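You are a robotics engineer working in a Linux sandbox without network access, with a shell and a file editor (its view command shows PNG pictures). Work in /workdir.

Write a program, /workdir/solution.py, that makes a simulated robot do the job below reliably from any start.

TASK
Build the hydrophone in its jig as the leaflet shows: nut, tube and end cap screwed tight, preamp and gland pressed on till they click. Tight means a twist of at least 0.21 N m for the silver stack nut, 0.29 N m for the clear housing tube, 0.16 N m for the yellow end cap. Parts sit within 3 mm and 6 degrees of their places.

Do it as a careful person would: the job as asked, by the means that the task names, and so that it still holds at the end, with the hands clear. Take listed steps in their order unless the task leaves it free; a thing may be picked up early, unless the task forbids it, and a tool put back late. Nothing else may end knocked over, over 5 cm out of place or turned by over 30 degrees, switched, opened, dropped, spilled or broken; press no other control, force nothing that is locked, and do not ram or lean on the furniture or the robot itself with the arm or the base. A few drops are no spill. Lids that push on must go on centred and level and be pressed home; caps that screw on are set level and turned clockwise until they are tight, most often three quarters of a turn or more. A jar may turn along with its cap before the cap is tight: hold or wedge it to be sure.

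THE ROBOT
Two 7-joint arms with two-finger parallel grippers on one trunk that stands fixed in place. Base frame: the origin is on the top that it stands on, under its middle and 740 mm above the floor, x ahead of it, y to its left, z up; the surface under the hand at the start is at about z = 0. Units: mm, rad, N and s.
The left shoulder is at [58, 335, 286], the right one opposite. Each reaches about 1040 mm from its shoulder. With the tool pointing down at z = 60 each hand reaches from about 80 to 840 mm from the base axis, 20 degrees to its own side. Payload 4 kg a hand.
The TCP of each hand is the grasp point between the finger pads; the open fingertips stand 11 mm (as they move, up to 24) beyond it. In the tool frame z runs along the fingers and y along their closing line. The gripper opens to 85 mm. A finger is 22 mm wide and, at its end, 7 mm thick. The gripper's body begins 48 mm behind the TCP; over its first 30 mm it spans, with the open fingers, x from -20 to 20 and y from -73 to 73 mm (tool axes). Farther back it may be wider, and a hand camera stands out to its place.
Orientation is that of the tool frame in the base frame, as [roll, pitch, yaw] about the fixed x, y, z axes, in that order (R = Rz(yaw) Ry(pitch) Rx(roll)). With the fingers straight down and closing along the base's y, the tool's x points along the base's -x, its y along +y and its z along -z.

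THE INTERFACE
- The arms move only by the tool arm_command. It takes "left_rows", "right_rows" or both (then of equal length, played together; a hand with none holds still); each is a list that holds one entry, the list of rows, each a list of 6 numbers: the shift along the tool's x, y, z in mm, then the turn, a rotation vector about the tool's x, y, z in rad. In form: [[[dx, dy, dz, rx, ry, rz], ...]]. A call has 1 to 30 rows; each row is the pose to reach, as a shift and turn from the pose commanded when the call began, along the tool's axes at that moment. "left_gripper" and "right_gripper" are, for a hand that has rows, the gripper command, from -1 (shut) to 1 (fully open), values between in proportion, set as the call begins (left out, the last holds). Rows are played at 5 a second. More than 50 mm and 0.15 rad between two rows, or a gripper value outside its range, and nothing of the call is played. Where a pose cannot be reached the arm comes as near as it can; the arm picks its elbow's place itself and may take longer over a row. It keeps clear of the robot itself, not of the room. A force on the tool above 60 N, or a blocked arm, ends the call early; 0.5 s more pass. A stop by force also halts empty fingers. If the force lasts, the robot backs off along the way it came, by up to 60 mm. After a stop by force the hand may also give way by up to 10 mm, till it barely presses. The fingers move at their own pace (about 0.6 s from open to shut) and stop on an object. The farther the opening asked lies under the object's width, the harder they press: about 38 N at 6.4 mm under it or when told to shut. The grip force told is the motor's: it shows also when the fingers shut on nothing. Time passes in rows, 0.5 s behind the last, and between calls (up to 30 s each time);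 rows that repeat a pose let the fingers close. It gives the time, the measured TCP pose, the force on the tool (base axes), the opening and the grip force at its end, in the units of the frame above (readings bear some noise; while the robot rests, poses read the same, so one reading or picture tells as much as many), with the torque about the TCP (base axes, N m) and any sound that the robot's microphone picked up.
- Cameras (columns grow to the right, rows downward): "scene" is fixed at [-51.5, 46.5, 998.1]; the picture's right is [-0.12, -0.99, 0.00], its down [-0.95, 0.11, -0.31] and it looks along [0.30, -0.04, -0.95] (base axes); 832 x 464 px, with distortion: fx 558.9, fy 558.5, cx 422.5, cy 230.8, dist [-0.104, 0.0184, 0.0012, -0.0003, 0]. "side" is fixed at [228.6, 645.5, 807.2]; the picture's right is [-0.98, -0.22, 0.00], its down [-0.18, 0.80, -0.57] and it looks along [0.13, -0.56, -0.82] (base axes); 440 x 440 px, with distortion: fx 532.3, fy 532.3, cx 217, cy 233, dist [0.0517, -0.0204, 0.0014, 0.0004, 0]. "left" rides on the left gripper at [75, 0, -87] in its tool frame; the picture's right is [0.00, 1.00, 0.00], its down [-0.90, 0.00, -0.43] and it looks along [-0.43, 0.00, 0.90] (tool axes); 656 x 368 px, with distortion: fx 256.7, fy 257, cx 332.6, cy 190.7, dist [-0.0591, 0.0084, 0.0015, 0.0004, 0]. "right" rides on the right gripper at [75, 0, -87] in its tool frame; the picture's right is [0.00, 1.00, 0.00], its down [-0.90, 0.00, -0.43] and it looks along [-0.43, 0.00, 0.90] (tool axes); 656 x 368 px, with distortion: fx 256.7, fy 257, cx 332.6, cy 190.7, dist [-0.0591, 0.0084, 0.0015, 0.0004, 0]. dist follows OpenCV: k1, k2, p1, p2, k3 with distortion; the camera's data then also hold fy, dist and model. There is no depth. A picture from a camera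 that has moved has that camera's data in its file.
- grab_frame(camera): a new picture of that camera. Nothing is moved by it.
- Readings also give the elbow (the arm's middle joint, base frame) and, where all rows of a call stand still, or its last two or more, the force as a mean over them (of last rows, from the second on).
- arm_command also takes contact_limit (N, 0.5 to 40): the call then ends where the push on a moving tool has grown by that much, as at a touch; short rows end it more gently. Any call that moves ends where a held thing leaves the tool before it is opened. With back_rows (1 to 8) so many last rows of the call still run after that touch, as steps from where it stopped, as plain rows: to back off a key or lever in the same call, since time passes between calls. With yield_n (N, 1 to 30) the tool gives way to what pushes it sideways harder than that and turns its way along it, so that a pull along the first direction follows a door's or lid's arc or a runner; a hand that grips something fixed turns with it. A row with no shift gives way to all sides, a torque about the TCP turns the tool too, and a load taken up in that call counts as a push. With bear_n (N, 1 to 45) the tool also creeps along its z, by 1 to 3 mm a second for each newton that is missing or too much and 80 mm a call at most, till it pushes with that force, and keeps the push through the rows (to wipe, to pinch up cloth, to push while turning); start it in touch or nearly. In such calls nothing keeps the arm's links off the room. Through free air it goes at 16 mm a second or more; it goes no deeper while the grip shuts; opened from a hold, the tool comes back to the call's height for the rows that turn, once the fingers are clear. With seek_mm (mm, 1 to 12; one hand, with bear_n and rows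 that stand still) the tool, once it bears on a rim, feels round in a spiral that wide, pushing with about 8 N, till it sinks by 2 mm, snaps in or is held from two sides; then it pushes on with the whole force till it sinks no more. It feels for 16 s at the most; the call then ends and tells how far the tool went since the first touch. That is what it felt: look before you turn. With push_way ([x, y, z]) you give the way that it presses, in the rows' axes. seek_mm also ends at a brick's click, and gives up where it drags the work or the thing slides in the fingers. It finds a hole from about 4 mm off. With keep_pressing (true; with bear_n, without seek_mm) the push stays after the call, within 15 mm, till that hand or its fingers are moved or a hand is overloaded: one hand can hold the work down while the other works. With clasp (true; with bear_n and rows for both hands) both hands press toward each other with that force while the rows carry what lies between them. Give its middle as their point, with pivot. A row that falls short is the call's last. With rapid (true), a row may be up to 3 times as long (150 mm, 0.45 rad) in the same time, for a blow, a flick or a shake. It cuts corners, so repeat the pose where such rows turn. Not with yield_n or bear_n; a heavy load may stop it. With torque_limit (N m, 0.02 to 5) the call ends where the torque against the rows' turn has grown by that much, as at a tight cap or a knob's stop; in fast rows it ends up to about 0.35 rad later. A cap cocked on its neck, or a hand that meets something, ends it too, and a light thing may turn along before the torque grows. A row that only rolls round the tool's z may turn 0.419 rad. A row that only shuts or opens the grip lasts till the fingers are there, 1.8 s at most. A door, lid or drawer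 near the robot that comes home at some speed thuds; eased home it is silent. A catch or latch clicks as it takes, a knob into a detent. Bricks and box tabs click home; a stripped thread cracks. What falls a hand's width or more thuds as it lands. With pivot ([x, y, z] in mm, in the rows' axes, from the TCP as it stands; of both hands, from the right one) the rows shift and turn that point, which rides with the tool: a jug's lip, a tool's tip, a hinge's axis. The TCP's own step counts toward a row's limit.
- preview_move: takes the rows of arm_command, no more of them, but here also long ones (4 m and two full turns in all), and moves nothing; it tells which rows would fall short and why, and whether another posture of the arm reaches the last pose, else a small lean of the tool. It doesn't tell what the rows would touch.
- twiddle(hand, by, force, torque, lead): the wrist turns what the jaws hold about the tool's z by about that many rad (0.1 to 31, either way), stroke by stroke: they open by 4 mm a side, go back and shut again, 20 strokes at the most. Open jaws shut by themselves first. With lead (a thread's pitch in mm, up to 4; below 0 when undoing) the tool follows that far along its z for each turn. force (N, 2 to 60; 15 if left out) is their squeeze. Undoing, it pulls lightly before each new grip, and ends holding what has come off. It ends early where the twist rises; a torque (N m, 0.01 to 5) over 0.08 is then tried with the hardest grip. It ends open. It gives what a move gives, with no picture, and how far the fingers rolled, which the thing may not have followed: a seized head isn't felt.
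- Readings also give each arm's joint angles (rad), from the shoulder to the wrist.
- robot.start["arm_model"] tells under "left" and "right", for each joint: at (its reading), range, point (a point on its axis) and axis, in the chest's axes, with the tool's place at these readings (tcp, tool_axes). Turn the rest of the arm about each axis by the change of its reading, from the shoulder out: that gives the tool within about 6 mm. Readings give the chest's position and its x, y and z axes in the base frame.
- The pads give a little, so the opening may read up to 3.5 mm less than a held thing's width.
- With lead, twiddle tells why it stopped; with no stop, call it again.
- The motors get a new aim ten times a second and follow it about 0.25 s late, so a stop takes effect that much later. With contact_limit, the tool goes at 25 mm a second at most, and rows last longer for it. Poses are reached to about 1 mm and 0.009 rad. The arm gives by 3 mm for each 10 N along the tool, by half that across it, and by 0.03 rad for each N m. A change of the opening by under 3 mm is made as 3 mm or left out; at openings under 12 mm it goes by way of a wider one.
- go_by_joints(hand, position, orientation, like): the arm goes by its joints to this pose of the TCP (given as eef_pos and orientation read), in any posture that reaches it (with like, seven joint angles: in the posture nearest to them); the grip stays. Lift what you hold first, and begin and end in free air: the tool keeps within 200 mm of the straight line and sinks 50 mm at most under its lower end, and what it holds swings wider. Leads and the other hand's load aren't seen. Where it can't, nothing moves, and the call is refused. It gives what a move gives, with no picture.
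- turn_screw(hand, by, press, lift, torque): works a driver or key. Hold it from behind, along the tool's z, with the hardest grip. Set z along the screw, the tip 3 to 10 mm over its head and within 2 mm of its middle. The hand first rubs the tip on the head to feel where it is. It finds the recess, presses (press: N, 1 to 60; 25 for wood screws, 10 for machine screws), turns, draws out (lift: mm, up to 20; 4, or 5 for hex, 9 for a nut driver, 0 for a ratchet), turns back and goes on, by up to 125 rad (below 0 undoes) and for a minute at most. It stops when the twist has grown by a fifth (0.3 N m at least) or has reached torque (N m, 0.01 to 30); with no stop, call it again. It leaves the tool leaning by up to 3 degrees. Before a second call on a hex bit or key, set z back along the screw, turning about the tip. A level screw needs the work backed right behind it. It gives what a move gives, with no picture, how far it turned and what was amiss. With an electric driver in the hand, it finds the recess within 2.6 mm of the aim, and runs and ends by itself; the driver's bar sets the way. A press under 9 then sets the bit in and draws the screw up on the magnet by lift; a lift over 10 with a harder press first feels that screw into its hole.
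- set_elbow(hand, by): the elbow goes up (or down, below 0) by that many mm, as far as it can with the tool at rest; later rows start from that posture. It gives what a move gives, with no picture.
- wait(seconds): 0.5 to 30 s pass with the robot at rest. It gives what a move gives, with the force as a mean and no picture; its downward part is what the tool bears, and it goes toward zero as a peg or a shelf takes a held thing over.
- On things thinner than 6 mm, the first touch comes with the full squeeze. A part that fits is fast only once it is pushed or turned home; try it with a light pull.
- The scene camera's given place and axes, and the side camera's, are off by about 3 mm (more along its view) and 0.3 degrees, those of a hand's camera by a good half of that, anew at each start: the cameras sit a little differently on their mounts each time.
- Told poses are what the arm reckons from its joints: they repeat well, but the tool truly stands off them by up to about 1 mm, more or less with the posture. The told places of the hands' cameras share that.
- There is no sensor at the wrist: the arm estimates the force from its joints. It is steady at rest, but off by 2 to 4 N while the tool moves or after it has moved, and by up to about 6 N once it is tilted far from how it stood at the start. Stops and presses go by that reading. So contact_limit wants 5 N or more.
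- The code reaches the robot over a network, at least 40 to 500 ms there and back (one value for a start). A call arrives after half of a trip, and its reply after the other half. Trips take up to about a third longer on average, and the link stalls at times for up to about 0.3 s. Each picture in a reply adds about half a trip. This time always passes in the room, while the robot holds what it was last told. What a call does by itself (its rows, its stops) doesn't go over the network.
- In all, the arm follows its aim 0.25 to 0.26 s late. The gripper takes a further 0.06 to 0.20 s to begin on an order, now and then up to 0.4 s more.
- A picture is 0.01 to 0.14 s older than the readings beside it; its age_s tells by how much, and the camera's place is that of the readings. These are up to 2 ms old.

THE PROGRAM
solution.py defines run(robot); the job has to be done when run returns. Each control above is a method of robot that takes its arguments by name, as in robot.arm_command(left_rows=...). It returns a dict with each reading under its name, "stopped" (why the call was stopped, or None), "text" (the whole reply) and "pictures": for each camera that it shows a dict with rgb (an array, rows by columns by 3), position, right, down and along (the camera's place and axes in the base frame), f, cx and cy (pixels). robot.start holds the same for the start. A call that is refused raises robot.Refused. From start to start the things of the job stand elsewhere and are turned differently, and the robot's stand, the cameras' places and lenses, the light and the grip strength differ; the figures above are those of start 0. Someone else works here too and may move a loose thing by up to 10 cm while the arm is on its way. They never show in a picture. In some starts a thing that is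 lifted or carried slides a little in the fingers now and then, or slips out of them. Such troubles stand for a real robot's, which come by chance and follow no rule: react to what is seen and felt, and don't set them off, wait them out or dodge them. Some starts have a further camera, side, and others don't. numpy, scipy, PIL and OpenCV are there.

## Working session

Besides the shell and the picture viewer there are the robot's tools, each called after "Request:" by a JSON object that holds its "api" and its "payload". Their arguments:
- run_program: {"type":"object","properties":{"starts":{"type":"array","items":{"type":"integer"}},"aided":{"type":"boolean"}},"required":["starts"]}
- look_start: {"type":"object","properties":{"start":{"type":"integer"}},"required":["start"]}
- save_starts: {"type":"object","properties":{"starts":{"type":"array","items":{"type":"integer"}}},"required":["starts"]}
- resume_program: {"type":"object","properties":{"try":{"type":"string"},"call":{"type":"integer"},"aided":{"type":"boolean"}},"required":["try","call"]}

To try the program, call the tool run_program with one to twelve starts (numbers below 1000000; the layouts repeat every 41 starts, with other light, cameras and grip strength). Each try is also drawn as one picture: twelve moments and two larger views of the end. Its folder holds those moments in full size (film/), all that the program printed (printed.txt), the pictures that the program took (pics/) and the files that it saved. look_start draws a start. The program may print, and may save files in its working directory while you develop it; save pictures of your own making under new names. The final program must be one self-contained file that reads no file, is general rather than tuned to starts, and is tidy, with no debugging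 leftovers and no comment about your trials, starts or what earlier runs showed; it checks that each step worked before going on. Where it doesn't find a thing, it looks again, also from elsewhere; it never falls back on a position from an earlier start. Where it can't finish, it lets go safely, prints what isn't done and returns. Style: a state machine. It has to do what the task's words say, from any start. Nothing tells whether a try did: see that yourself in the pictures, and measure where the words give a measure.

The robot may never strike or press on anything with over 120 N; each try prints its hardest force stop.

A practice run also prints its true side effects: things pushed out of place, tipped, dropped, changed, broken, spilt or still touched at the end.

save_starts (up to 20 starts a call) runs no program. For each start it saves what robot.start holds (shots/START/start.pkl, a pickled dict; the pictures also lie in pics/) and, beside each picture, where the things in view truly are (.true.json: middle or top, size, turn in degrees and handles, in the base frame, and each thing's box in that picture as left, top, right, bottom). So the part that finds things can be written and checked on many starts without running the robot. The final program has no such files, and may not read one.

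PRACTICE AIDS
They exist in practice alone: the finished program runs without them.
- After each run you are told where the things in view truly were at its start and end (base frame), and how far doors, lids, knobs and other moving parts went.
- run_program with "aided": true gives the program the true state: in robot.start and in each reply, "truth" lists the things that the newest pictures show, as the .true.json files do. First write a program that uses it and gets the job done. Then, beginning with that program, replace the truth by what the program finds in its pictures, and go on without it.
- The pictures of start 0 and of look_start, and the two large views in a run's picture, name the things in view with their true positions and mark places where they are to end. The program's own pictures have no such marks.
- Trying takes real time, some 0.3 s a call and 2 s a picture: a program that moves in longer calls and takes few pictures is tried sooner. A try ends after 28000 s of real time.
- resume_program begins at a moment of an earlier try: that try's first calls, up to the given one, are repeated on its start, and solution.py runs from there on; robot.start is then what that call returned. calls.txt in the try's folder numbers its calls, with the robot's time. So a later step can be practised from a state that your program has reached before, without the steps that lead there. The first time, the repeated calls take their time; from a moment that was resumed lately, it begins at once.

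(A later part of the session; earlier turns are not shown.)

```bash
cd /workdir; cat src/d_kit.py src/e_plans.py
```

```text
# ---------------------------------------------------------------- the kit and its leaflet

@dataclass(frozen=True)
class Band:
    """A slice of a round thing, between two heights and two radii; a cone loses `taper` on its way up."""
    paint: str
    low: float
    high: float
    inner: float
    outer: float
    taper: float = 0.0

    def corners(self):
        return [(self.inner, self.low), (self.outer, self.low), (self.outer - self.taper, self.high),
                (self.inner, self.high)]

    def lifted(self, rise):
        return replace(self, low=self.low + rise, high=self.high + rise)


@dataclass(frozen=True)
class Kind:
    """A round part. Heights count from its middle along its axis, which points up once it is fitted."""
    name: str
    bands: tuple                # what is seen of it; it is spotted by the first band's paint
    width: float                # what the pads close on
    hold: tuple                 # the heights that the pads cover when they come along the axis
    waist: tuple                # the same when they come from the side
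    slants: tuple = (0,)        # angles between fingers and axis with which it can be fitted
    wall: float = 0.0           # a soft ring is pinched by its wall, at this radius
    either_way: bool = False    # both ends are alike
    stands: bool = True

    @cached_property
    def radius(self):
        return max(band.outer for band in self.bands)

    @cached_property
    def half(self):
        return max(-band.low for band in self.bands)

    @property
    def opening(self):
        """How far the fingers open to take it or let it go."""
        return min(self.width + (8 if self.wall else 16), FULL_OPENING)


def ring(name, paint, inner, outer, half, **grip):
    return Kind(name, (Band(paint, -half, half, inner, outer),), either_way=True,
                **{"width": 2 * outer, "waist": (-half, half), **grip})


SEAL = ring("seal ring", "red", 23, 28.4, 2.5, width=5, hold=(-2.5, 2.5), slants=(38,), wall=26)
SLEEVE = ring("sleeve", "blue", 3.4, 6, 22.5, hold=(6.5, 22.5), waist=(0, 20))
PIEZO = ring("piezo ring", "cream", 6.5, 17, 4, hold=(-3.2, 4))
COPPER = ring("contact ring", "copper", 6.5, 19, 2.5, hold=(-3, 2.5))
WEIGHT = ring("tail weight", "brass", 3.5, 19, 7, hold=(-5, 7))
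NUT = ring("stack nut", "silver", 3.2, 13.9, 7, hold=(-4, 7))
PREAMP = Kind("preamp", (Band("green", -9, 7, 2, 17), Band("brass", 7, 9, 2, 5)), width=34, hold=(-6, 7), waist=(-9, 7))
TUBE = Kind("housing tube", (Band("black", -56, -42, 23.3, 27.7), Band("clear", -42, 46, 23.3, 26),
                             Band("black", 46, 56, 22.5, 24.4)), width=53, hold=(26, 56), waist=(6, 28))
CAP = Kind("end cap", (Band("yellow", 2, 10, 5.1, 28.9), Band("yellow", -10, 2, 25, 28.9)),
           width=58, hold=(-6, 10), waist=(-10, 10))
GLAND = Kind("cable gland", (Band("black", -10.5, 3.5, 0, 9), Band("black", 3.5, 19.5, 0, 6.5, 2.8),
                             Band("brass", -19.5, -10.5, 0, 5)),
             width=18.5, hold=(-8.5, 3.5), waist=(-8.5, 13.5), slants=(0, 90), stands=False)


@dataclass(frozen=True)
class Step:
    """One part of the build. Heights are those of the part's middle over the bench."""
    kind: Kind
    rest: float                 # how far down the hand can put it
    home: float                 # where it ends
    twist: float = 0.0          # the least twist that makes it tight (N m)
    pitch: float = 0.0
    push: float = 0.0           # the force that makes it click (N)


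STEPS = (Step(SEAL, 41, 21.5), Step(SLEEVE, 56.5, 56.5),
         *(Step(kind, z, z) for kind, z in zip((PIEZO, COPPER) * 4, np.arange(38, 78, 6.5))),
         Step(WEIGHT, 87.8, 87.8), Step(NUT, 108, 101.4, twist=0.21, pitch=1.0), Step(PREAMP, 128, 119.5, push=20),
         Step(TUBE, 84.4, 80, twist=0.29, pitch=1.5), Step(CAP, 140.6, 136, twist=0.16, pitch=1.5),
         Step(GLAND, 163, 156.8, push=22))


@dataclass(frozen=True, eq=False)
class Part:
    kind: Kind
    at: np.ndarray
    axis: np.ndarray

    @property
    def tilt(self):
        return angle_between(self.axis, UP)

    @cached_property
    def pose(self):
        return Pose(self.at, turn(across(self.axis) * self.tilt))

    @property
    def body(self):
        return Cylinder(self.at - self.kind.half * self.axis, self.at + self.kind.half * self.axis, self.kind.radius)

    def points(self):
        return self.body.points()

    def seen_from(self, tool):
        return Part(self.kind, tool.to_local(self.at), self.axis @ tool.axes)

    def carried_to(self, tool):
        return Part(self.kind, tool.to_world(self.at), tool.axes @ self.axis)


BOARD_TOP, PLATE_TOP, BOSS_TOP, ROD_TOP = 9.0, 20.0, 34.0, 123.0
JIG_HALF = 49.0
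BOARD_FROM, BOARD_TO = vec(-138, -300, -20), vec(162, 300, BOARD_TOP)
TABLE_FROM, TABLE_TO = vec(-385, -630), vec(330, 590)
PEDESTALS = ((5, 170), (5, 240), (-70, 170), (-70, 240), (5, -105), (-70, -105), (-70, -175))
CROSS, PIN, BUSH = vec(90, 120, 0), vec(0, 110, 0), vec(95, -215, 0)
HOLDER_TOP = 17.0
LEAFLET_WIDTH, LEAFLET_HEIGHT, LEAFLET_SLOPE = 420.0, 297.0, rad(27)
STANDS = (Cylinder.standing(0 * UP, 58, 60), *(Cylinder.standing(shoulder(side), 56, 340) for side in SIDES))
TRAVEL_HEIGHT = 82.0      # nothing that lies loose on the bench is as high as this


@dataclass
class Bench:
    """What is known of the work place."""
    mast_top: np.ndarray        # the end of the camera mast between the arms
    jig: np.ndarray = None      # the rod's axis, at the height of the bench
    leaflet: Pose = None        # the middle of its lower edge, with z up along the sheet
    loose: list = field(default_factory=list)
    done: int = 0               # how many steps of the build are done
    put_on: bool = False        # the part of the present step has been let go on the work

    @property
    def step(self):
        return STEPS[self.done]

    def box(self, low, high):
        return Box.between(self.jig + low, self.jig + high)

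    def floor(self, points, margin=0.0):
        """The height of the jig, the board or the bench under the points."""
        beside = (points - self.jig)[..., :2]
        on_board = np.maximum(BOARD_FROM[:2] - beside, beside - BOARD_TO[:2]).max(-1) <= margin
        return np.where(np.abs(beside).max(-1) <= JIG_HALF + margin, PLATE_TOP, BOARD_TOP * on_board)

    def laid(self, part):
        """The part as it comes to rest at its place: flat, tipped over the board's edge, or lying."""
        kind, way, rise = part.kind, unit(part.axis * vec(1, 1, 0)), abs(part.axis[2])
        if rise < 0.45:
            span = 0.85 * max(kind.half, kind.radius)
            back, front = self.floor(part.at + np.outer((-span, span), way))
            axis = unit(2 * span * way + UP * (front - back))
            return Part(kind, at_height(part.at, (back + front) / 2 + kind.radius), axis)
        on_holder = np.linalg.norm(vec(*PEDESTALS, CROSS[:2]) - (part.at - self.jig)[:2], axis=1).min() < kind.radius
        floor = HOLDER_TOP if on_holder else self.floor(part.at + kind.radius * way * np.sign(part.axis[2]))
        return replace(part, at=at_height(part.at, floor + kind.half * rise + kind.radius * math.sin(part.tilt)))

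    def on_holders(self):
        """The rings as they lie on the holders that the board has for them."""
        places = [(SEAL, *CROSS[:2])] + [(PIEZO if y > 0 else COPPER, x, y) for x, y in PEDESTALS]
        return [Part(kind, self.jig + vec(x, y, HOLDER_TOP + kind.half), UP) for kind, x, y in places]

    def built(self):
        newest = [Part(self.step.kind, self.jig + UP * self.step.rest, UP)] if self.put_on else []
        return [Part(step.kind, self.jig + UP * step.home, UP) for step in STEPS[:self.done]] + newest

    def work(self):
        """What stands in the jig."""
        foot = [Cylinder.standing(self.jig, 22, BOSS_TOP, PLATE_TOP), Cylinder.standing(self.jig, 3, ROD_TOP, BOSS_TOP)]
        return foot + [part.body for part in self.built()]

    def work_top(self):
        return max(body.head[2] for body in self.work())

    def holders(self):
        arms = [self.box(CROSS - half, CROSS + half + UP * HOLDER_TOP) for half in (vec(34, 3, 0), vec(3, 34, 0))]
        return arms + [self.box(vec(-JIG_HALF, -JIG_HALF, 0), vec(JIG_HALF, JIG_HALF, PLATE_TOP)),
                       Cylinder.standing(self.jig + PIN, 3, 22), Cylinder.standing(self.jig + BUSH, 14, 20),
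                       *(Cylinder.standing(self.jig + vec(x, y, 0), 10, 20) for x, y in PEDESTALS)]

    def room(self):
        """The leaflet behind the board, the walls with the window sill, and the robot's trunk."""
        sheet = vec(40, LEAFLET_WIDTH / 2, LEAFLET_HEIGHT / 2)
        return [Box(Pose(self.leaflet.to_world(sheet * vec(1, 0, 1)), self.leaflet.axes), sheet + 3),
                self.box(vec(405, -2000, -500), vec(900, 2000, 2000)),
                self.box(vec(345, -2000, 310), vec(900, 2000, 2000)),
                self.box(vec(-2000, -1200, -500), vec(900, -650, 2000)),
                Cylinder(vec(-20, 0, 100), self.mast_top, 28), Box.between((-70, -36, 0), (82, 36, 135)), *STANDS]

    def obstacles(self, but=None):
        """Everything but the floor."""
        return self.work() + self.holders() + self.room() + [part.body for part in self.loose if part is not but]

    def tall_things(self):
        return self.work() + [part.body for part in self.loose if part.points()[:, 2].max() > TRAVEL_HEIGHT - 20]

    def travel_obstacles(self):
        low_things = self.box(vec(-2000, -2000, -500), vec(2000, 2000, TRAVEL_HEIGHT - 20))
        return [low_things] + self.tall_things() + self.room()

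    def is_clear(self, points, obstacles, margin):
        return (points[:, 2] - self.floor(points)).min() > 0.5 and clearance(points, obstacles, margin) >= margin


# ---------------------------------------------------------------- where the hand goes

YAWS = np.array([turn(UP * rad(degrees)) for degrees in range(0, 360, 15)])
LEANS = (0, 12, -12, 24, -24, 35, -35, 45, -45)
FLOOR_GAP = 1.2           # the fingertips stay this far over what a part lies on
UPRIGHT, LYING = 0.0, math.pi / 2
STEEPEST_SET_DOWN = rad(92)


@dataclass
class Pinch:
    """A way to pinch a part: the line on it that the pads should cover, and the tool orientations for that."""
    part: Part
    line: np.ndarray
    axes: np.ndarray
    width: float
    opening: float
    wall: float = 0.0


@dataclass
class Grasp:
    side: str
    pose: Pose
    pinch: Pinch
    cost: float

    @cached_property
    def held(self):
        return self.pinch.part.seen_from(self.pose)

    @cached_property
    def hover(self):
        """The pose from which the hand comes in."""
        lowest = self.pose.to_world(hand_points(self.pinch.opening))[:, 2].min()
        way = self.pose.axes[:, 2]
        return self.pose.moved(way * max(TRAVEL_HEIGHT - lowest, 45) / way[2])


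def fits_directly(held):
    """Whether a part that is held like this can go straight onto the work."""
    slant = math.degrees(angle_between(held.axis, -UP))
    return abs(held.axis[1]) < 0.3 and any(abs(slant - allowed) < 1 for allowed in held.kind.slants)


def raised(pose, points, height):
    """The pose, lifted till none of its points is below that height."""
    return pose.moved(UP * max(height - pose.to_world(points)[:, 2].min(), 0))


def axes_closing_along(closing, ways, leans):
    """Tool orientations with the fingers along these ways, and with these leans from the steepest way."""
    steepest = unit(closing * closing[2] - UP)
    leaning = [turn(closing * rad(lean)) @ steepest for lean in leans]
    ways = ways + [way for way in leaning if all(way @ other < math.cos(rad(3)) for other in ways)]
    return [np.column_stack([np.cross(closing, way), closing, way]) for way in ways if way[2] < -0.64]


def pinches(part, cramped):
    """The ways to pinch a part; in a cramped place also those that grip it less well."""
    kind, flat = part.kind, abs(part.axis[2]) > math.cos(rad(40))
    gap = 7 if cramped else kind.opening - kind.width
    spins = range(0, 360, 15) if flat else [end + roll for end in (0, 180) for roll in (0, 15, -15, 28, -28)]
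    for turned in [part, replace(part, axis=-part.axis)][:1 + (kind.either_way and not flat)]:
        axes = []
        for spin in spins:
            closing = turn(turned.axis * rad(spin)) @ across(turned.axis)
            level = abs(closing[2]) < 0.03
            if level or flat or cramped:
                ways = [turn(closing * rad(slant)) @ -turned.axis for s in kind.slants for slant in {s, -s}]
                axes += axes_closing_along(closing, ways, LEANS if not kind.wall and (level or not flat) else ())
        span = kind.hold if flat and turned.axis[2] > 0 else kind.waist
        line = turned.at + np.linspace(*span, 16)[:, None] * turned.axis
        room = kind.half - span[1]
        for shift in (0, room, -room, -2 * room) if cramped and room > 5 else (0,):
            for wall in {kind.wall, -kind.wall} if axes else ():
                yield Pinch(turned, line + shift * turned.axis, np.array(axes), kind.width, kind.width + gap, wall)
    if cramped and abs(part.axis[2]) < 0.35 and 2 * kind.half + gap < FULL_OPENING:
        axes = np.array(axes_closing_along(part.axis, [], LEANS) + axes_closing_along(-part.axis, [], LEANS))
        for shift in (0, 6, -6):
            line = part.at + shift * across(part.axis) + np.linspace(-1, 2, 16)[:, None] * UP
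            yield Pinch(part, line, axes, 2 * kind.half, 2 * kind.half + gap)


def place_pads(bench, pinch):
    """For each orientation, the TCP that covers the pinch's line best, and the share that it covers."""
    tip, axes, middle = tip_reach(pinch.width), pinch.axes, pinch.line.mean(0)
    along = np.abs(axes[:, :, 2] @ (pinch.line[-1] - middle))
    crosswise = np.linalg.norm(np.cross(axes[:, :, 2], pinch.part.axis), axis=1)
    if pinch.wall:
        offsets, depth = -7.5 * np.sign(axes[:, 2, :1]), along + 2.5
    else:
        offsets = np.tile(vec(0, 2.5, -2.5, 5, -5, 7, -7), (len(axes), 1))
        depth = along + min(pinch.part.kind.radius, 9) * crosswise
    places = np.stack(np.broadcast_arrays(offsets, pinch.wall, tip - depth[:, None]), -1)
    at = middle - np.einsum("nij,nkj->nki", axes, places)
    edges = ((pinch.width / 2, tip), (pinch.width / 2 + 7, tip), (pinch.opening / 2 + 7, tip_reach(pinch.opening)))
    corners = np.array([[(x, side * y, z) for x in (PAD_HALF, -PAD_HALF) for y, z in edges] for side in (1, -1)])
    corners = at[:, :, None, None] + np.einsum("nij,fcj->nfci", axes, corners)[:, None]
    lack = (bench.floor(corners, 1).max(-1) + FLOOR_GAP - corners[..., 2].min(-1)).max(-1).clip(0)
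    upward = unit(UP - axes[:, :, 1] * axes[:, 2:, 1])
    at = at + (upward / upward[:, 2:])[:, None] * lack[..., None]
    local = np.einsum("nkpi,nij->nkpj", pinch.line - at[:, :, None], axes)
    covered = (np.abs(local[..., 0]) < PAD_HALF + 0.1) & (local[..., 2] < tip + 0.1 - 1.5 * crosswise[:, None, None])
    shares = covered.mean(-1) - np.abs(local[..., 0].mean(-1)) / 60
    return at[np.arange(len(at)), shares.argmax(1)], shares.max(1)


def find_grasps(bench, part, hands, cramped):
    """All grasps of the part that are in reach, best first; hands tells how each tool stands now."""
    grasps = []
    for pinch in pinches(part, cramped):
        at, cover = place_pads(bench, pinch)
        fingers = pinch.axes[:, :, 2]
        for side, now in hands.items():
            slack = np.min([posture(side, p, pinch.axes).slack for p in (at, at - 75 * fingers, at + 80 * UP)], 0)
            costs = (strain(slack) + 2 * (1 - cover) + np.arccos(np.minimum(-fingers[:, 2], 1)) ** 2
                     + 2 * np.abs(pinch.axes[:, 2, 1]) + np.linalg.norm(pinch.line.mean(0) - part.at) / 60
                     + max(-SIDES[side] * (part.at[1] - bench.jig[1]) - 40, 0) / 200
                     + 0.08 * np.linalg.norm(rotvec_of(now.axes.T @ pinch.axes), axis=1))
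            grasps += [Grasp(side, Pose(at[i], pinch.axes[i]), pinch, costs[i])
                       for i in np.flatnonzero((slack > 0) & (cover > 0.3))]
    return sorted(grasps, key=lambda grasp: grasp.cost)


def has_room(grasp, obstacles, gap):
    """Whether the open fingers keep that gap from the obstacles on their way in, and the housing some more."""
    fingers, housing = finger_points(grasp.pinch.opening), housing_points(grasp.pinch.opening)
    if grasp.pose.to_world(housing)[:, 2].min() < BOARD_TOP + 10:
        return False
    return all(clearance(p.to_world(fingers), obstacles, gap) >= gap
               and clearance(p.to_world(housing), obstacles, gap + 5) >= gap + 5
               for p in (grasp.pose.towards(grasp.hover, share) for share in (0, 1, 0.25, 0.5)))


def resting_axes(held, tilt):
    """Tool orientations, one for each yaw, that give the held part that tilt."""
    options = [shortest_turn(TOOL_DOWN @ held.axis, vec(sign * math.sin(tilt), 0, math.cos(tilt))) @ TOOL_DOWN
               for sign in (1, -1)]
    return YAWS @ min(options, key=lambda axes: axes[2, 2])


def holding(held, axes, at, axis):
    """The tool pose, turned least from those axes, that holds the part at that place with its axis that way."""
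    axes = shortest_turn(axes @ held.axis, axis) @ axes
    return Pose(at - axes @ held.at, axes)


def upright_poses(side, at, now):
    """Poses at that place with the fingers down, the easiest first."""
    axes = YAWS @ TOOL_DOWN
    costs = strain(posture(side, at, axes).slack) + 0.1 * np.linalg.norm(rotvec_of(now.axes.T @ axes), axis=1)
    return [Pose(at, axes[i]) for i in np.argsort(costs)]


def entry_height(bench, kind):
    """The height of a part's middle as it waits over the work."""
    return bench.work_top() + kind.half + 12


def fit_poses(bench, side, held, now):
    """Tool poses that hold the part over the work with a free way down, best first."""
    step = bench.step
    top = entry_height(bench, held.kind)
    points = hand_points(held.kind.opening)
    obstacles = bench.obstacles()
    options = []
    for axes in resting_axes(held, UPRIGHT):
        pose = Pose(bench.jig + UP * top - axes @ held.at, axes)
        slack = postures(side, [pose.moved(UP * 30), pose, pose.moved(UP * (step.home - top))]).slack.min()
        if slack > 0:
            options.append((strain(slack) + 0.1 * np.linalg.norm(rotvec_of(now.axes.T @ axes)), pose))
    for _, pose in sorted(options, key=lambda option: option[0]):
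        path = [pose.moved(UP * (z - top)).to_world(points) for z in (top, (top + step.rest) / 2, max(step.rest, 58))]
        if all(bench.is_clear(p, obstacles[len(bench.work()):], 8) for p in path):
            yield pose


def free_spots(bench, part):
    """Level places with room for the part, on the board or beside it."""
    x, y = np.meshgrid(np.arange(-190, 130, 30.0), np.arange(-440, 441, 30.0))
    spots = bench.jig + np.column_stack([x.ravel(), y.ravel(), np.zeros(x.size)])
    size = math.hypot(part.kind.radius, part.kind.half * (part.kind is not TUBE))
    spots[:, 2] = bench.floor(spots)
    room = np.min([o.distance(spots + UP * 6) for o in bench.obstacles(but=part)], 0) - size
    level = bench.floor(spots, size + 8) == spots[:, 2]
    inside = bench.box(BOARD_FROM + vec(size + 8, size + 8, 0), BOARD_TO - vec(size + 8, size + 8, 0))
    level &= (spots[:, 2] == 0) | (inside.distance(spots * vec(1, 1, 0)) <= 0)
    free = level & (room > 16) & (spots[:, 2] < PLATE_TOP)
    return spots[free], room[free]


def set_down_poses(bench, part, side, held, tilt):
    """Tool poses that set the held part down with that tilt, best first."""
    kind = held.kind
    spots, room = free_spots(bench, part)
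    axes = resting_axes(held, tilt)
    at = (spots + UP * (kind.radius if tilt else kind.half))[:, None] - axes @ held.at
    slack = np.minimum(posture(side, at, axes).slack, posture(side, at + UP * 90, axes).slack)
    from_above = np.max([posture(s, spots + UP * 40, tool_axes(math.pi)).slack for s in SIDES], 0)
    costs = strain(slack) + (strain(from_above) - np.minimum(room, 45) / 45
                             + np.linalg.norm(spots - bench.jig, axis=1) / 500)[:, None]
    costs[slack < 0.03] = math.inf
    obstacles, points = bench.obstacles(but=part), hand_points(kind.opening)
    for index in np.argsort(costs, axis=None)[:min(400, np.isfinite(costs).sum())]:
        pose = Pose(at.reshape(-1, 3)[index], axes[index % len(axes)])
        housing = pose.to_world(housing_points(FULL_OPENING))
        if housing[:, 2].min() < BOARD_TOP + 10:
            return
        tips = pose.to_world(finger_points(kind.width))
        pose = pose.moved(UP * np.clip((bench.floor(tips) + 0.6 - tips[:, 2]).max(), 0, 5))
        if bench.is_clear(np.vstack([pose.to_world(points), held.carried_to(pose).points() + UP]), obstacles, 10):
            yield pose


def plan_picks(bench, part, hands, arms, regrasps=2):
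    """Ways to take the part, best first: a grasp, and the tilt to set it down with if it can't go on directly."""
    obstacles = {side: bench.obstacles(but=part) + arms.get(side, []) for side in hands}
    tilts = [UPRIGHT] * (regrasps > 0 and part.kind.stands) + [LYING] * (regrasps > 1 and part.tilt > rad(45))
    for cramped in (False, True)[:1 + (regrasps > 1)]:
        grasps = find_grasps(bench, part, hands, cramped)
        for gap in (6, 2):
            for grasp in grasps:
                if (fits_directly(grasp.held) and has_room(grasp, obstacles[grasp.side], gap)
                        and any(fit_poses(bench, grasp.side, grasp.held, grasp.pose))):
                    yield grasp, None
        for tilt in tilts:
            leans = [angle_between(resting_axes(grasp.held, tilt)[0][:, 2], -UP) for grasp in grasps]
            ranked = sorted((g.cost + 0.7 * lean ** 2, i) for i, (g, lean) in enumerate(zip(grasps, leans))
                            if lean < STEEPEST_SET_DOWN)
            roomy = (grasps[i] for _, i in ranked if has_room(grasps[i], obstacles[grasps[i].side], 2))
            for grasp in islice(roomy, 10):
                if any(useful_set_downs(bench, part, grasp.side, grasp.held, tilt, hands)):
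                    yield grasp, tilt


def useful_set_downs(bench, part, side, held, tilt, hands):
    """The set-down poses from which the part can be taken again in a better way."""
    rest = replace(bench, loose=[other for other in bench.loose if other is not part])
    for pose in islice(set_down_poses(bench, part, side, held, tilt), 6):
        regrasps = int(tilt == LYING and part.kind.stands)
        if any(plan_picks(rest, held.carried_to(pose), hands, {}, regrasps)):
            yield pose


def view_poses(bench, side, target, liked_axes, slant, taken=()):
    """Tool poses from which the open hand's camera sees the target at that slant from above, best first.
    They keep away from the camera places that were taken before."""
    axes = np.concatenate([[liked_axes]] + [YAWS @ tool_axes(0, rad(lean)) for lean in (0, -20, 20, 38)])
    turning = np.linalg.norm(rotvec_of(liked_axes.T @ axes), axis=1)
    options = []
    for distance, (x, y) in product((165, 205, 260), ((-0.2, 0.36), (-0.2, -0.36), (-0.3, 0), (-0.85, 0))):
        sight = axes @ unit(vec(x, y, 1))
        at = target - axes @ CAMERA_IN_TOOL - distance * sight
        slack = posture(side, at, axes).slack
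        costs = strain(slack) / 2 + 3 * np.abs(np.arccos(-sight[:, 2]) - slant) + distance / 150 + 0.3 * turning
        for place in taken:
            costs += 2 * np.maximum(sight @ unit(target - place) - 0.8, 0) / 0.2
        options += [(costs[i], Pose(at[i], axes[i])) for i in np.flatnonzero(slack > 0)]
    obstacles = bench.travel_obstacles()
    screens = [body for body in bench.work() if body.distance(target) > 20]
    for _, pose in sorted(options, key=lambda option: option[0]):
        line = np.linspace(pose.to_world(CAMERA_IN_TOOL), target, 20)
        if clearance(pose.to_world(hand_envelope()), obstacles) > 12 and clearance(line, screens) > 5:
            yield pose


def survey_poses(bench, side):
    """Tool poses over the work, turned all round, in which the hand's camera sees most of the board."""
    for roll, height, shift in ((45, 150, 75), (45, 175, 0), (135, 175, 0), (225, 175, 0), (315, 175, 0), (225, 150, 75)):
        axes = tool_axes(bearing(bench.jig - shoulder(side)) - SIDES[side] * rad(roll))
        yield Pose(bench.jig + UP * (height + bench.work_top() - ROD_TOP) - shift * axes[:, 0], axes)
```

```bash
cd /workdir; cat src/f_sight.py src/g_eyes.py
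```

```text
# ---------------------------------------------------------------- pictures, and shapes in them

@dataclass(frozen=True)
class Paint:
    """A range of colours. Hue (degrees) and depth are polar coordinates of (log R/G, log B/G)."""
    hue: tuple = (-360, 360)
    depth: tuple = (-1, 9)
    light: tuple = (-99, 999)
    glares: bool = False


PAINTS = {"board": Paint((-180, -140), (0.22, 0.6), (30, 999)),
          "red": Paint((-27, 12), (0.35, 9)),
          "blue": Paint((105, 172), (0.3, 9)),
          "green": Paint((-172, -115), (0.6, 9)),
          "yellow": Paint((-102, -72), (0.65, 9), glares=True),
          "brass": Paint((-118, -64), (0.55, 1.25), glares=True),
          "copper": Paint((-66, -28), (0.52, 9), glares=True),
          "cream": Paint((-150, -65), (0.06, 0.33), (55, 999), glares=True),
          "silver": Paint(depth=(-1, 0.17), light=(25, 999), glares=True),
          "paper": Paint(depth=(-1, 0.22), light=(60, 999), glares=True),
          "clear": Paint(depth=(-1, 0.28), light=(45, 999)),
          "black": Paint(depth=(-1, 0.38), light=(-99, 68))}
BOARD_COLOUR = vec(80, 120, 103)


def within(values, limits, softness):
    return np.clip(np.minimum(values - limits[0], limits[1] - values) / softness + 0.5, 0, 1)


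def is_green(colours):
    return (colours[..., 1] > 1.15 * colours[..., 0] + 2) & (colours[..., 1] > 0.97 * colours[..., 2])


def flat_grid(low, high, cell, z):
    return np.stack(np.meshgrid(*(np.arange(a, b, cell) for a, b in zip(low[:2], high[:2])), [z]), -1)[:, :, 0]


def joined(pairs):
    return [np.concatenate(column) for column in zip(*pairs)]


class Shape:
    """What a camera sees of a round thing, or of a flat one with corners, in the thing's own frame.
    The bands of `screens` belong to other things that may hide it."""
    CELL = 0.25

    def __init__(self, bands=(), corners=(), screens=()):
        self.bands = bands
        section = np.array([c for band in bands for c in band.corners()] + [(np.hypot(*c[:2]), c[2]) for c in corners])
        self.size = math.hypot(2 * section[:, 0].max(), np.ptp(section[:, 1]))
        self.spacing = math.sqrt(self.size) / 2.4
        joints = Counter((corner, band.paint) for band in bands for corner in band.corners())
        circles = [hoop(r, h, self.spacing) for r, h in {c for (c, _), count in joints.items() if count == 1} if r]
        self.creases = joined([(points, np.cross(UP, outward)) for points, outward in circles]
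                              + [stroke(a, b, self.spacing) for a, b in zip(corners, corners[1:] + corners[:1])])
        outlines = np.array([band.corners() for band in bands + screens]).reshape(-1, 4, 2)
        self.origin = outlines.min((0, 1), initial=0) - 1
        solid = np.zeros(((outlines.max((0, 1), initial=0) - self.origin) / self.CELL + 5).astype(int)[::-1], np.uint8)
        for outline in outlines:
            cv2.fillPoly(solid, [np.round((outline - self.origin) / self.CELL).astype(int)], 1)
        self.solid = cv2.erode(solid, np.ones((3, 3), np.uint8)).astype(bool)

    @cached_property
    def skin(self):
        """Points on the faces, with their normals and paints."""
        patches = []
        for band in self.bands:
            for share in (0.3, 0.7):
                for height, outer, normal in ((band.low, band.outer, -UP), (band.high, band.outer - band.taper, UP)):
                    points, outward = hoop(band.inner + share * (outer - band.inner), height, 2 * self.spacing)
                    patches.append((points, 0 * outward + normal, [band.paint] * len(points)))
                points, outward = hoop(band.outer - share * band.taper, band.low + share * (band.high - band.low),
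                                       2 * self.spacing * min(1, 12 / (band.high - band.low)))
                if band.paint != "silver":      # its flanks mirror what is round it
                    patches.append((points, outward, [band.paint] * len(points)))
        return joined(patches)

    def exposed(self, points, eye):
        """Which of the points the thing itself does not hide."""
        steps = np.r_[0.7, 1.5, np.arange(2.5, np.hypot(*self.solid.shape * vec(1, 2)) * self.CELL, 1.8)]
        probes = points[:, None] + unit(eye - points)[:, None] * steps[:, None]
        cells = (np.stack([np.hypot(probes[..., 0], probes[..., 1]), probes[..., 2]], -1) - self.origin) / self.CELL
        column, row = (np.clip(cells[..., i] + 0.5, 0, self.solid.shape[1 - i] - 1).astype(int) for i in (0, 1))
        return ~self.solid[row, column].any(1)

    def edges(self, eye):
        """Points on the creases and flanks that show from the eye, and the edge's direction at each."""
        lines = [self.creases]
        for band in self.bands:
            share = (eye[2] - band.low) / (band.high - band.low)
            cosine = (band.outer - share * band.taper) / max(np.hypot(*eye[:2]), 1e-3)
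            for side in (1, -1) if abs(cosine) < 1 else ():
                outward = heading(bearing(eye) + side * math.acos(cosine))
                lines.append(stroke(*(r * outward + UP * h for r, h in band.corners()[1:3]), self.spacing))
        points, directions = joined(lines)
        shown = self.exposed(points, eye) & (np.abs((unit(eye - points) * directions).sum(1)) < 0.93)
        return points[shown], directions[shown]

    def faces(self, eye):
        """Points on the faces that show from the eye, and their paints."""
        points, normals, paints = self.skin
        shown = (unit(eye - points) * normals).sum(1) > 0.35
        shown[shown] = self.exposed(points[shown], eye)
        return points[shown], paints[shown]


@cache
def shape_of(kind):
    return Shape(kind.bands)


class Picture:
    """The colours and edges in a camera's picture."""

    def __init__(self, rgb, white):
        self.rgb = cv2.GaussianBlur((rgb * white).astype(np.float32), (0, 0), 0.5)
        self.glare = rgb[..., 1] > 225

    @lru_cache(maxsize=4)
    def colours(self):
        """The hue, the depth and the lightness of each pixel."""
        red, green, blue = cv2.split(np.log(self.rgb + 8))
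        return np.degrees(np.arctan2(blue - green, red - green)), np.hypot(red - green, blue - green), self.rgb.max(2)

    @lru_cache(maxsize=12)
    def paint(self, name):
        """How well each pixel matches that paint, from 0 to 1."""
        paint, (hue, depth, light) = PAINTS[name], self.colours()
        likeness = within(hue, paint.hue, 10) * within(depth, paint.depth, 0.12) * within(light, paint.light, 30)
        return np.maximum(likeness, self.glare * np.float32(0.6 * paint.glares))

    @lru_cache(maxsize=10)
    def grain(self, coarseness):
        """The edges at that coarseness, as complex numbers at twice the angle of their normals; 1 long if distinct."""
        soft = cv2.GaussianBlur(self.rgb, (0, 0), 0.6 * coarseness)
        gain = coarseness / 4 / (cv2.transform(soft, np.full((3, 3), 1 / 3)) + 30)
        gx, gy = (cv2.Sobel(soft, cv2.CV_32F, 1 - i, i) * gain for i in (0, 1))
        xx, yy, xy = (cv2.transform(a * b, np.ones((1, 3))) for a, b in ((gx, gx), (gy, gy), (gx, gy)))
        strength = cv2.dilate(xx + yy, np.ones((2 * coarseness + 1,) * 2, np.uint8))
        return ((xx - yy + 2j * xy) / (strength + 0.008)).astype(np.complex64)


class View:
    """A picture, with the pose of its camera and with the places where something hides the bench."""

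    def __init__(self, frame, camera, white):
        self.camera = camera
        self.focal = vec(frame["f"], frame.get("fy", frame["f"]))
        self.middle = vec(frame["cx"], frame["cy"]) - 0.5
        self.lens = vec(*frame.get("dist", [0] * 5))
        self.picture = Picture(frame["rgb"], white)
        self.clear = np.zeros(self.picture.glare.shape, np.float32)
        self.clear[3:-3, 3:-3] = 1

    def project(self, points):
        local = self.camera.to_local(points)
        flat = local[..., :2] / np.maximum(local[..., 2:], 1)
        square = (flat ** 2).sum(-1, keepdims=True)
        k1, k2, p1, p2, k3 = self.lens
        held = np.minimum(square, 2.6)
        skew = 2 * flat * (flat @ vec(p2, p1))[..., None] + square * vec(p2, p1)
        return (flat * (1 + held * (k1 + held * (k2 + held * k3))) + skew * (square < 2.6)) * self.focal + self.middle

    def ray(self, pixel):
        flat = cv2.undistortPoints((pixel - self.middle).reshape(1, 1, 2) / self.focal, np.eye(3), self.lens)
        return unit(self.camera.axes @ np.r_[flat.ravel(), 1])

    def point_at(self, pixel, z):
        """Where the pixel's ray comes to that height."""
        ray = self.ray(pixel)
        return self.camera.at + ray * (z - self.camera.at[2]) / min(ray[2], -1e-3)

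    def scale(self, point):
        """Pixels to the millimetre at that point."""
        return self.focal[0] / max(self.camera.to_local(point)[2], 1)

    @staticmethod
    def sample(layer, pixels):
        pixels = np.clip(pixels, -9, 9999).astype(np.float32)
        values = cv2.remap(layer, pixels.reshape(len(pixels), -1, 2), None, cv2.INTER_LINEAR)
        return values.reshape(pixels.shape[:-1] + layer.shape[2:])

    def shows(self, points):
        return self.sample(self.clear, self.project(points)) > 0.99

    def without(self, hulls):
        """The same picture, with what lies behind these convex sets of points marked as hidden."""
        view = copy(self)
        view.clear = self.clear.copy()
        for points in hulls:
            points = points[self.camera.to_local(points)[:, 2] > 5]
            if len(points):
                corners = np.clip(self.project(points), -5000, 5000).astype(np.int32)
                cv2.fillConvexPoly(view.clear, cv2.convexHull(corners), 0)
        return view

    def balance(self, board):
        """The gains that would give these points of the board its own colour."""
        colours = self.sample(self.picture.rgb, self.project(board[self.shows(board)]))
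        gains = BOARD_COLOUR / np.median(colours[is_green(colours)], 0)
        return gains / gains[1]

    def outline(self, shape, pose):
        """The shape's edges in the picture: points in space, their pixels and their normals there."""
        points, directions = shape.edges(pose.to_local(self.camera.at))
        points = pose.to_world(points)
        pixels = self.project(points)
        along = unit(self.project(points + 0.2 * directions @ pose.axes.T) - pixels)
        return points, pixels, along[:, ::-1] * vec(1, -1)

    def edge_offsets(self, pixels, normals, reach):
        """How far along each normal the nearest edge lies, and how distinct that edge is."""
        ticks = np.arange(-reach - 1, reach + 1.1, 0.5)
        probes = pixels[:, None] + ticks[:, None] * normals[:, None]
        along = (normals[:, ::-1] * vec(1, -1))[:, None]
        colours = sum(self.sample(self.picture.rgb, probes + side * along) for side in (-0.8, 0, 0.8)) / 3
        slopes = np.linalg.norm(colours[:, 2:] - colours[:, :-2], axis=2)
        before, peak, after = slopes[:, :-2], slopes[:, 1:-1], slopes[:, 2:]
        merits = np.sqrt(peak) * ((peak >= before) & (peak > after)) * np.exp(-(ticks[2:-2] / reach) ** 2)
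        best = (np.arange(len(pixels)), merits.argmax(1))
        nudge = 0.25 * (after - before)[best] / np.maximum((2 * peak - before - after)[best], 1e-3)
        contrast = peak[best] / (colours.mean((1, 2)) + 30)
        return ticks[2:-2][best[1]] + nudge, np.clip(contrast / 0.08 - 0.25, 0, 1) * (merits[best] > 0)


def match(view, shape, pose, reach=0, coarseness=1):
    """Slides the shape over the picture; gives its best score and the pixel where its middle then lies."""
    ticks = np.arange(-round(reach / coarseness), round(reach / coarseness) + 1) * coarseness
    height, width = view.clear.shape

    def share(layer, pixels, weights, doubt):
        columns, rows = (np.clip(np.round(pixels[:, i]).astype(int) + ticks[:, None], 0, size - 1)
                         for i, size in enumerate((width, height)))
        cells = rows[:, None] * width + columns
        clear = view.clear.take(cells)
        total = ((layer.take(cells) * clear) @ weights.astype(layer.dtype)).real.clip(0)
        return (total + doubt / 2) / (np.maximum(clear.sum(2), 0.75 * len(pixels)) + doubt)

    _, pixels, normals = view.outline(shape, pose)
    scores = share(view.picture.grain(coarseness), pixels, (normals @ [1, -1j]) ** 2, 0)
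    if shape.bands:
        points, paints = shape.faces(pose.to_local(view.camera.at))
        for paint in set(paints):
            chosen = paints == paint
            pixels = view.project(pose.to_world(points[chosen]))
            scores *= share(view.picture.paint(paint), pixels, np.ones(len(pixels)), 1) ** math.sqrt(chosen.mean())
    row, column = np.unravel_index(scores.argmax(), scores.shape)
    return scores[row, column], view.project(pose.at) + ticks[[column, row]]


def fit(views, shape, pose, spread, expected=None, frame=np.eye(3), reaches=(3, 2, 1.5, 1.5)):
    """Draws the shape onto the edges in the pictures. It is expected near a pose, within the spread:
    three shifts and three turns along the frame's axes."""
    expected = expected or pose
    for reach in reaches:
        slopes, offsets, weights = [np.zeros((0, 6))], [[]], [[]]
        for view in views:
            points, pixels, normals = view.outline(shape, pose)
            offset, distinct = view.edge_offsets(pixels, normals, reach)
            moves = np.concatenate([frame.T[:, None] + 0 * points, np.cross(frame.T[:, None], points - pose.at) / 50])
            slopes.append(((view.project(points + moves) - pixels) * normals).sum(2).T * vec(1, 1, 1, 50, 50, 50))
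            offsets.append(offset)
            weights.append(distinct * view.shows(points) * 80 / len(points))
        slopes, offsets, weights = (np.concatenate(column) for column in (slopes, offsets, weights))
        drift = np.r_[(pose.at - expected.at) @ frame, rotvec_of(pose.axes @ expected.axes.T) @ frame]
        step = np.zeros(6)
        for tolerance in (reach / 2, reach / 3, reach / 4):
            trusted = slopes.T * weights / (1 + ((offsets - slopes @ step) / tolerance) ** 2) ** 2
            step = np.linalg.solve(trusted @ slopes + np.diag(spread ** -2), trusted @ offsets - drift / spread ** 2)
        pose = Pose(pose.at + frame @ step[:3], turn(frame @ step[3:]) @ pose.axes)
    return pose


# ---------------------------------------------------------------- finding things

FOOT = (Band("silver", PLATE_TOP, BOSS_TOP, 0, 22), Band("silver", BOSS_TOP, ROD_TOP, 0, 3))
PLATE = tuple(vec(36 * x, 36 * y, PLATE_TOP) for x, y in ((1, 1), (-1, 1), (-1, -1), (1, -1)))
LEVEL = vec(1e-4, 1e-4, 1e-4)


def work_bands(done):
    """The foot with the parts that are on it after so many steps."""
    return FOOT + tuple(band.lifted(step.home) for step in STEPS[:done] for band in step.kind.bands)


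@cache
def work_shape(done):
    return Shape(work_bands(done), PLATE)


def corrected(camera, mount):
    """The camera's true pose, from the told one and the error of its mount (a shift and a turn)."""
    return Pose(camera.to_world(mount[:3]), camera.axes @ turn(mount[3:]))


def landmarks():
    """The foot and the rings on their holders: each one's shape, place beside the rod, and the height of its top."""
    marks = [(work_shape(0), 0 * UP, PLATE_TOP)]
    for x, y in PEDESTALS:
        kind = PIEZO if y > 0 else COPPER
        marks.append((shape_of(kind), vec(x, y, HOLDER_TOP + kind.half), kind.half))
    return marks


def find_board(view):
    """The place of the rod, from the green board round it; None if the picture does not show the board."""
    cell = 4
    grid = flat_grid((0, -700), (760, 700), cell, BOARD_TOP)
    pixels = view.project(grid)
    green = (2 * is_green(view.sample(view.picture.rgb, pixels)) - 1) * view.sample(view.clear, pixels)
    size = tuple(int(length / cell) | 1 for length in (BOARD_TO - BOARD_FROM)[:2])
    _, share, _, (column, row) = cv2.minMaxLoc(cv2.blur(green.astype(np.float32), size, borderType=cv2.BORDER_CONSTANT))
    return at_height(grid[row, column] - (BOARD_FROM + BOARD_TO) / 2, 0) if share > 0.4 else None


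def find_leaflet(view, jig):
    """The pose of the leaflet that leans behind the board; None if the picture does not show it."""
    def rim(inset):
        corners = [vec(0, y * (LEAFLET_WIDTH / 2 - inset), z) for y, z in ((1, 150), (1, inset), (-1, inset), (-1, 150))]
        return np.vstack([stroke(a, b, 15)[0] for a, b in zip(corners, corners[1:])])

    def paper(points):
        pixels = view.project(places[:, None] + points)
        return ((view.sample(view.picture.paint("paper"), pixels) - 0.5) * view.sample(view.clear, pixels)).mean(1)

    places = jig + flat_grid((BOARD_TO[0], -60), (BOARD_TO[0] + 50, 60), 2.5, 0).reshape(-1, 3)
    turns = [turn(UP * rad(yaw)) @ turn(vec(0, LEAFLET_SLOPE, 0)) for yaw in range(-4, 5)]
    scores = np.array([sum(paper(rim(inset) @ axes.T) - paper(rim(-inset) @ axes.T) for inset in (3, 7)) / 2
                       for axes in turns])
    way, place = np.unravel_index(scores.argmax(), scores.shape)
    return Pose(places[place], turns[way]) if scores.max() > 0.25 else None


def calibrate(views, jig, leeway):
    """Finds the error of a camera's mount, and the place of the rod within the leeway, from views of the board."""
    marks, told = landmarks(), [view.camera for view in views]
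    unknowns = np.r_[np.zeros(6), jig[:2], np.zeros(2 * len(marks) - 2)]
    spread = np.r_[3, 3, 4, [0.008] * 3, leeway, leeway, [0.3] * (2 * len(marks) - 2)]
    start = unknowns.copy()

    def settle(values):
        for view, camera in zip(views, told):
            view.camera = corrected(camera, values[:6])
        shifts = values[6:8] + np.r_[0, 0, values[8:]].reshape(-1, 2)
        return [place + np.r_[shift, 0] for (_, place, _), shift in zip(marks, shifts)]

    def misses(values):
        places = settle(values)
        errors = [view.project(places[i] + UP * marks[i][2]) - pixel for view, i, pixel in sightings]
        return np.r_[np.ravel(errors) / 0.25, (values - start) / spread]

    for reach in (24, 2):
        sightings = []
        for (i, place), view in product(enumerate(settle(unknowns)), views):
            shape, _, top = marks[i]
            pose = Pose(place, np.eye(3))
            if view.shows(view.outline(shape, pose)[0]).mean() > 0.9:
                score, pixel = match(view, shape, pose, reach, 1 + (reach > 5))
                pose = Pose(view.point_at(pixel, place[2]), pose.axes)
                pose = fit([view], shape, pose, np.r_[3, 3, 1e-3, LEVEL])
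                if score > 0.25:
                    sightings.append((view, i, view.project(pose.at + UP * top)))
        if len(sightings) < 2 * len(views):
            raise Trouble("too little of the board is seen to check the camera")
        unknowns = least_squares(misses, unknowns, loss="soft_l1", x_scale=spread).x
    settle(unknowns)
    return unknowns[:6], at_height(unknowns[6:8], 0)


def attitudes(kind):
    """The directions that a loose part's axis may have, the likeliest first."""
    lying = [heading(rad(azimuth)) for azimuth in range(0, 180 if kind.either_way else 360, 12)]
    if kind.half > kind.radius:
        return [UP] + lying + ([] if kind.either_way else [-UP])
    standing = [UP] + [unit(UP + 0.4 * heading(rad(azimuth))) for azimuth in range(0, 360, 45)]
    return standing + lying[::2] + ([] if kind.either_way else [-UP])


def seen_at(view, part, pixel):
    """The part at its own height, shifted till its middle is seen at that pixel."""
    return replace(part, at=view.point_at(pixel, part.at[2]))


def coarseness(view, part):
    return int(np.clip(round(shape_of(part.kind).size * view.scale(part.at) / 32), 1, 6))


def likelihood(part):
    """How likely a loose part is to lie like this."""
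    tilt = min(part.tilt, math.pi - part.tilt) if part.kind.either_way else part.tilt
    if tilt < rad(1) or part.kind.half > part.kind.radius:
        return 1.0
    return 0.85 if tilt < rad(45) else 0.65


def ways_to_rest(bench, view, part):
    """The part as it may rest where the view shows it; near the board's edge there are several ways."""
    pixel, ways = view.project(part.at), {}
    for height, shift in product((0, BOARD_TOP), (0 * UP, vec(4, 4, 0), vec(-4, -4, 0), vec(4, -4, 0), vec(-4, 4, 0))):
        depth = part.kind.half if abs(part.axis[2]) > 0.45 else part.kind.radius
        laid = bench.laid(replace(part, at=view.point_at(pixel, height + depth) + shift))
        ways[round(laid.at[2]), round(laid.axis[2], 1)] = laid
    return [seen_at(view, way, pixel) for way in ways.values()]


def refine(bench, views, part):
    """Fits a loose part to the pictures, of which the last shows it where it is given.
    Returns how well it matches them, and the part."""
    shape, rough = shape_of(part.kind), coarseness(views[-1], part)

    def fitted(guess, leeway, tilt):
        pose = fit(views, shape, guess.pose, vec(6, 6, leeway, tilt, tilt, tilt),
                   reaches=(2 * rough + 1, rough + 2, 3, 2, 2, 1.5))
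        return Part(part.kind, pose.at, pose.axes[:, 2])

    options = [fitted(way, 1.5, 0.1) for way in ways_to_rest(bench, views[-1], part)]
    if abs(options[0].axis[2]) > math.cos(rad(25)):
        flat = replace(options[0], axis=UP * np.sign(part.axis[2]))
        options = [option for option in options if angle_between(option.axis, flat.axis) > rad(7)]
        options += [replace(fitted(way, 0.5, 1e-4), axis=flat.axis) for way in ways_to_rest(bench, views[-1], flat)]
    scores = [np.mean([match(view, shape, p.pose)[0] for view in views]) * likelihood(p) for p in options]
    return max(scores), options[np.argmax(scores)]


def seeds(bench, view, kind, around, radius):
    """Pixels worth a closer look: patches of the part's paint or, for a grey part, the dark spot of its hole."""
    cell, paint = 2.0, kind.bands[0].paint
    low = np.maximum(around[:2] - radius, bench.jig[:2] + TABLE_FROM)
    high = np.minimum(around[:2] + radius, bench.jig[:2] + TABLE_TO)
    if (high - low).min() < 2 * cell:
        return
    grid = flat_grid(low, high, cell, PLATE_TOP)
    pixels = view.project(grid)
    free = view.sample(view.clear, pixels) * ((bench.floor(grid, 1) < PLATE_TOP) | (paint not in ("black", "silver")))
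    likeness = view.sample(view.picture.paint(paint), pixels)

    def mean_within(reach, layer):
        disc = cv2.getStructuringElement(cv2.MORPH_ELLIPSE, (2 * round(reach / cell) + 1,) * 2)
        return cv2.filter2D(layer, -1, disc / disc.sum())

    heat = mean_within(kind.radius + 2, likeness * free)
    if paint == "silver":
        light = np.log(view.sample(view.picture.colours()[2], pixels) + 10)
        heat *= cv2.GaussianBlur(cv2.morphologyEx(light, cv2.MORPH_BLACKHAT, np.ones((7, 7), np.uint8)), (0, 0), 1) * 2
    else:
        heat = cv2.GaussianBlur(heat - mean_within(2 * kind.radius + 14, likeness), (0, 0), 1.5)
    for _ in range(6):
        _, peak, _, (column, row) = cv2.minMaxLoc(heat)
        if peak < 0.11:
            return
        yield grid[row, column]
        cv2.circle(heat, (column, row), int(max(1.6 * kind.radius, 20) / cell), 0, -1)


def spot(bench, view, kind, around, radius):
    """What looks like that kind of part within the radius round a place, each with its score."""
    shape, anchor = shape_of(kind), (kind.bands[0].low + kind.bands[0].high) / 2
    found = []
    for seed in seeds(bench, view, kind, around, radius):
        guesses = []
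        for axis in attitudes(kind):
            guess = bench.laid(Part(kind, seed - anchor * axis, axis))
            guess = seen_at(view, guess, view.project(seed - anchor * axis))
            reach = (0.5 * kind.radius + 4) * view.scale(seed)
            score, pixel = match(view, shape, guess.pose, reach, coarseness(view, guess))
            guesses.append((score * likelihood(guess), len(guesses), seen_at(view, guess, pixel)))
            if score > 0.6:
                break
        best = [refine(bench, [view], guess) for score, _, guess in sorted(guesses)[-3:] if score > 0.12]
        found += sorted(best, key=lambda sighting: sighting[0])[-1:]
    return found
```

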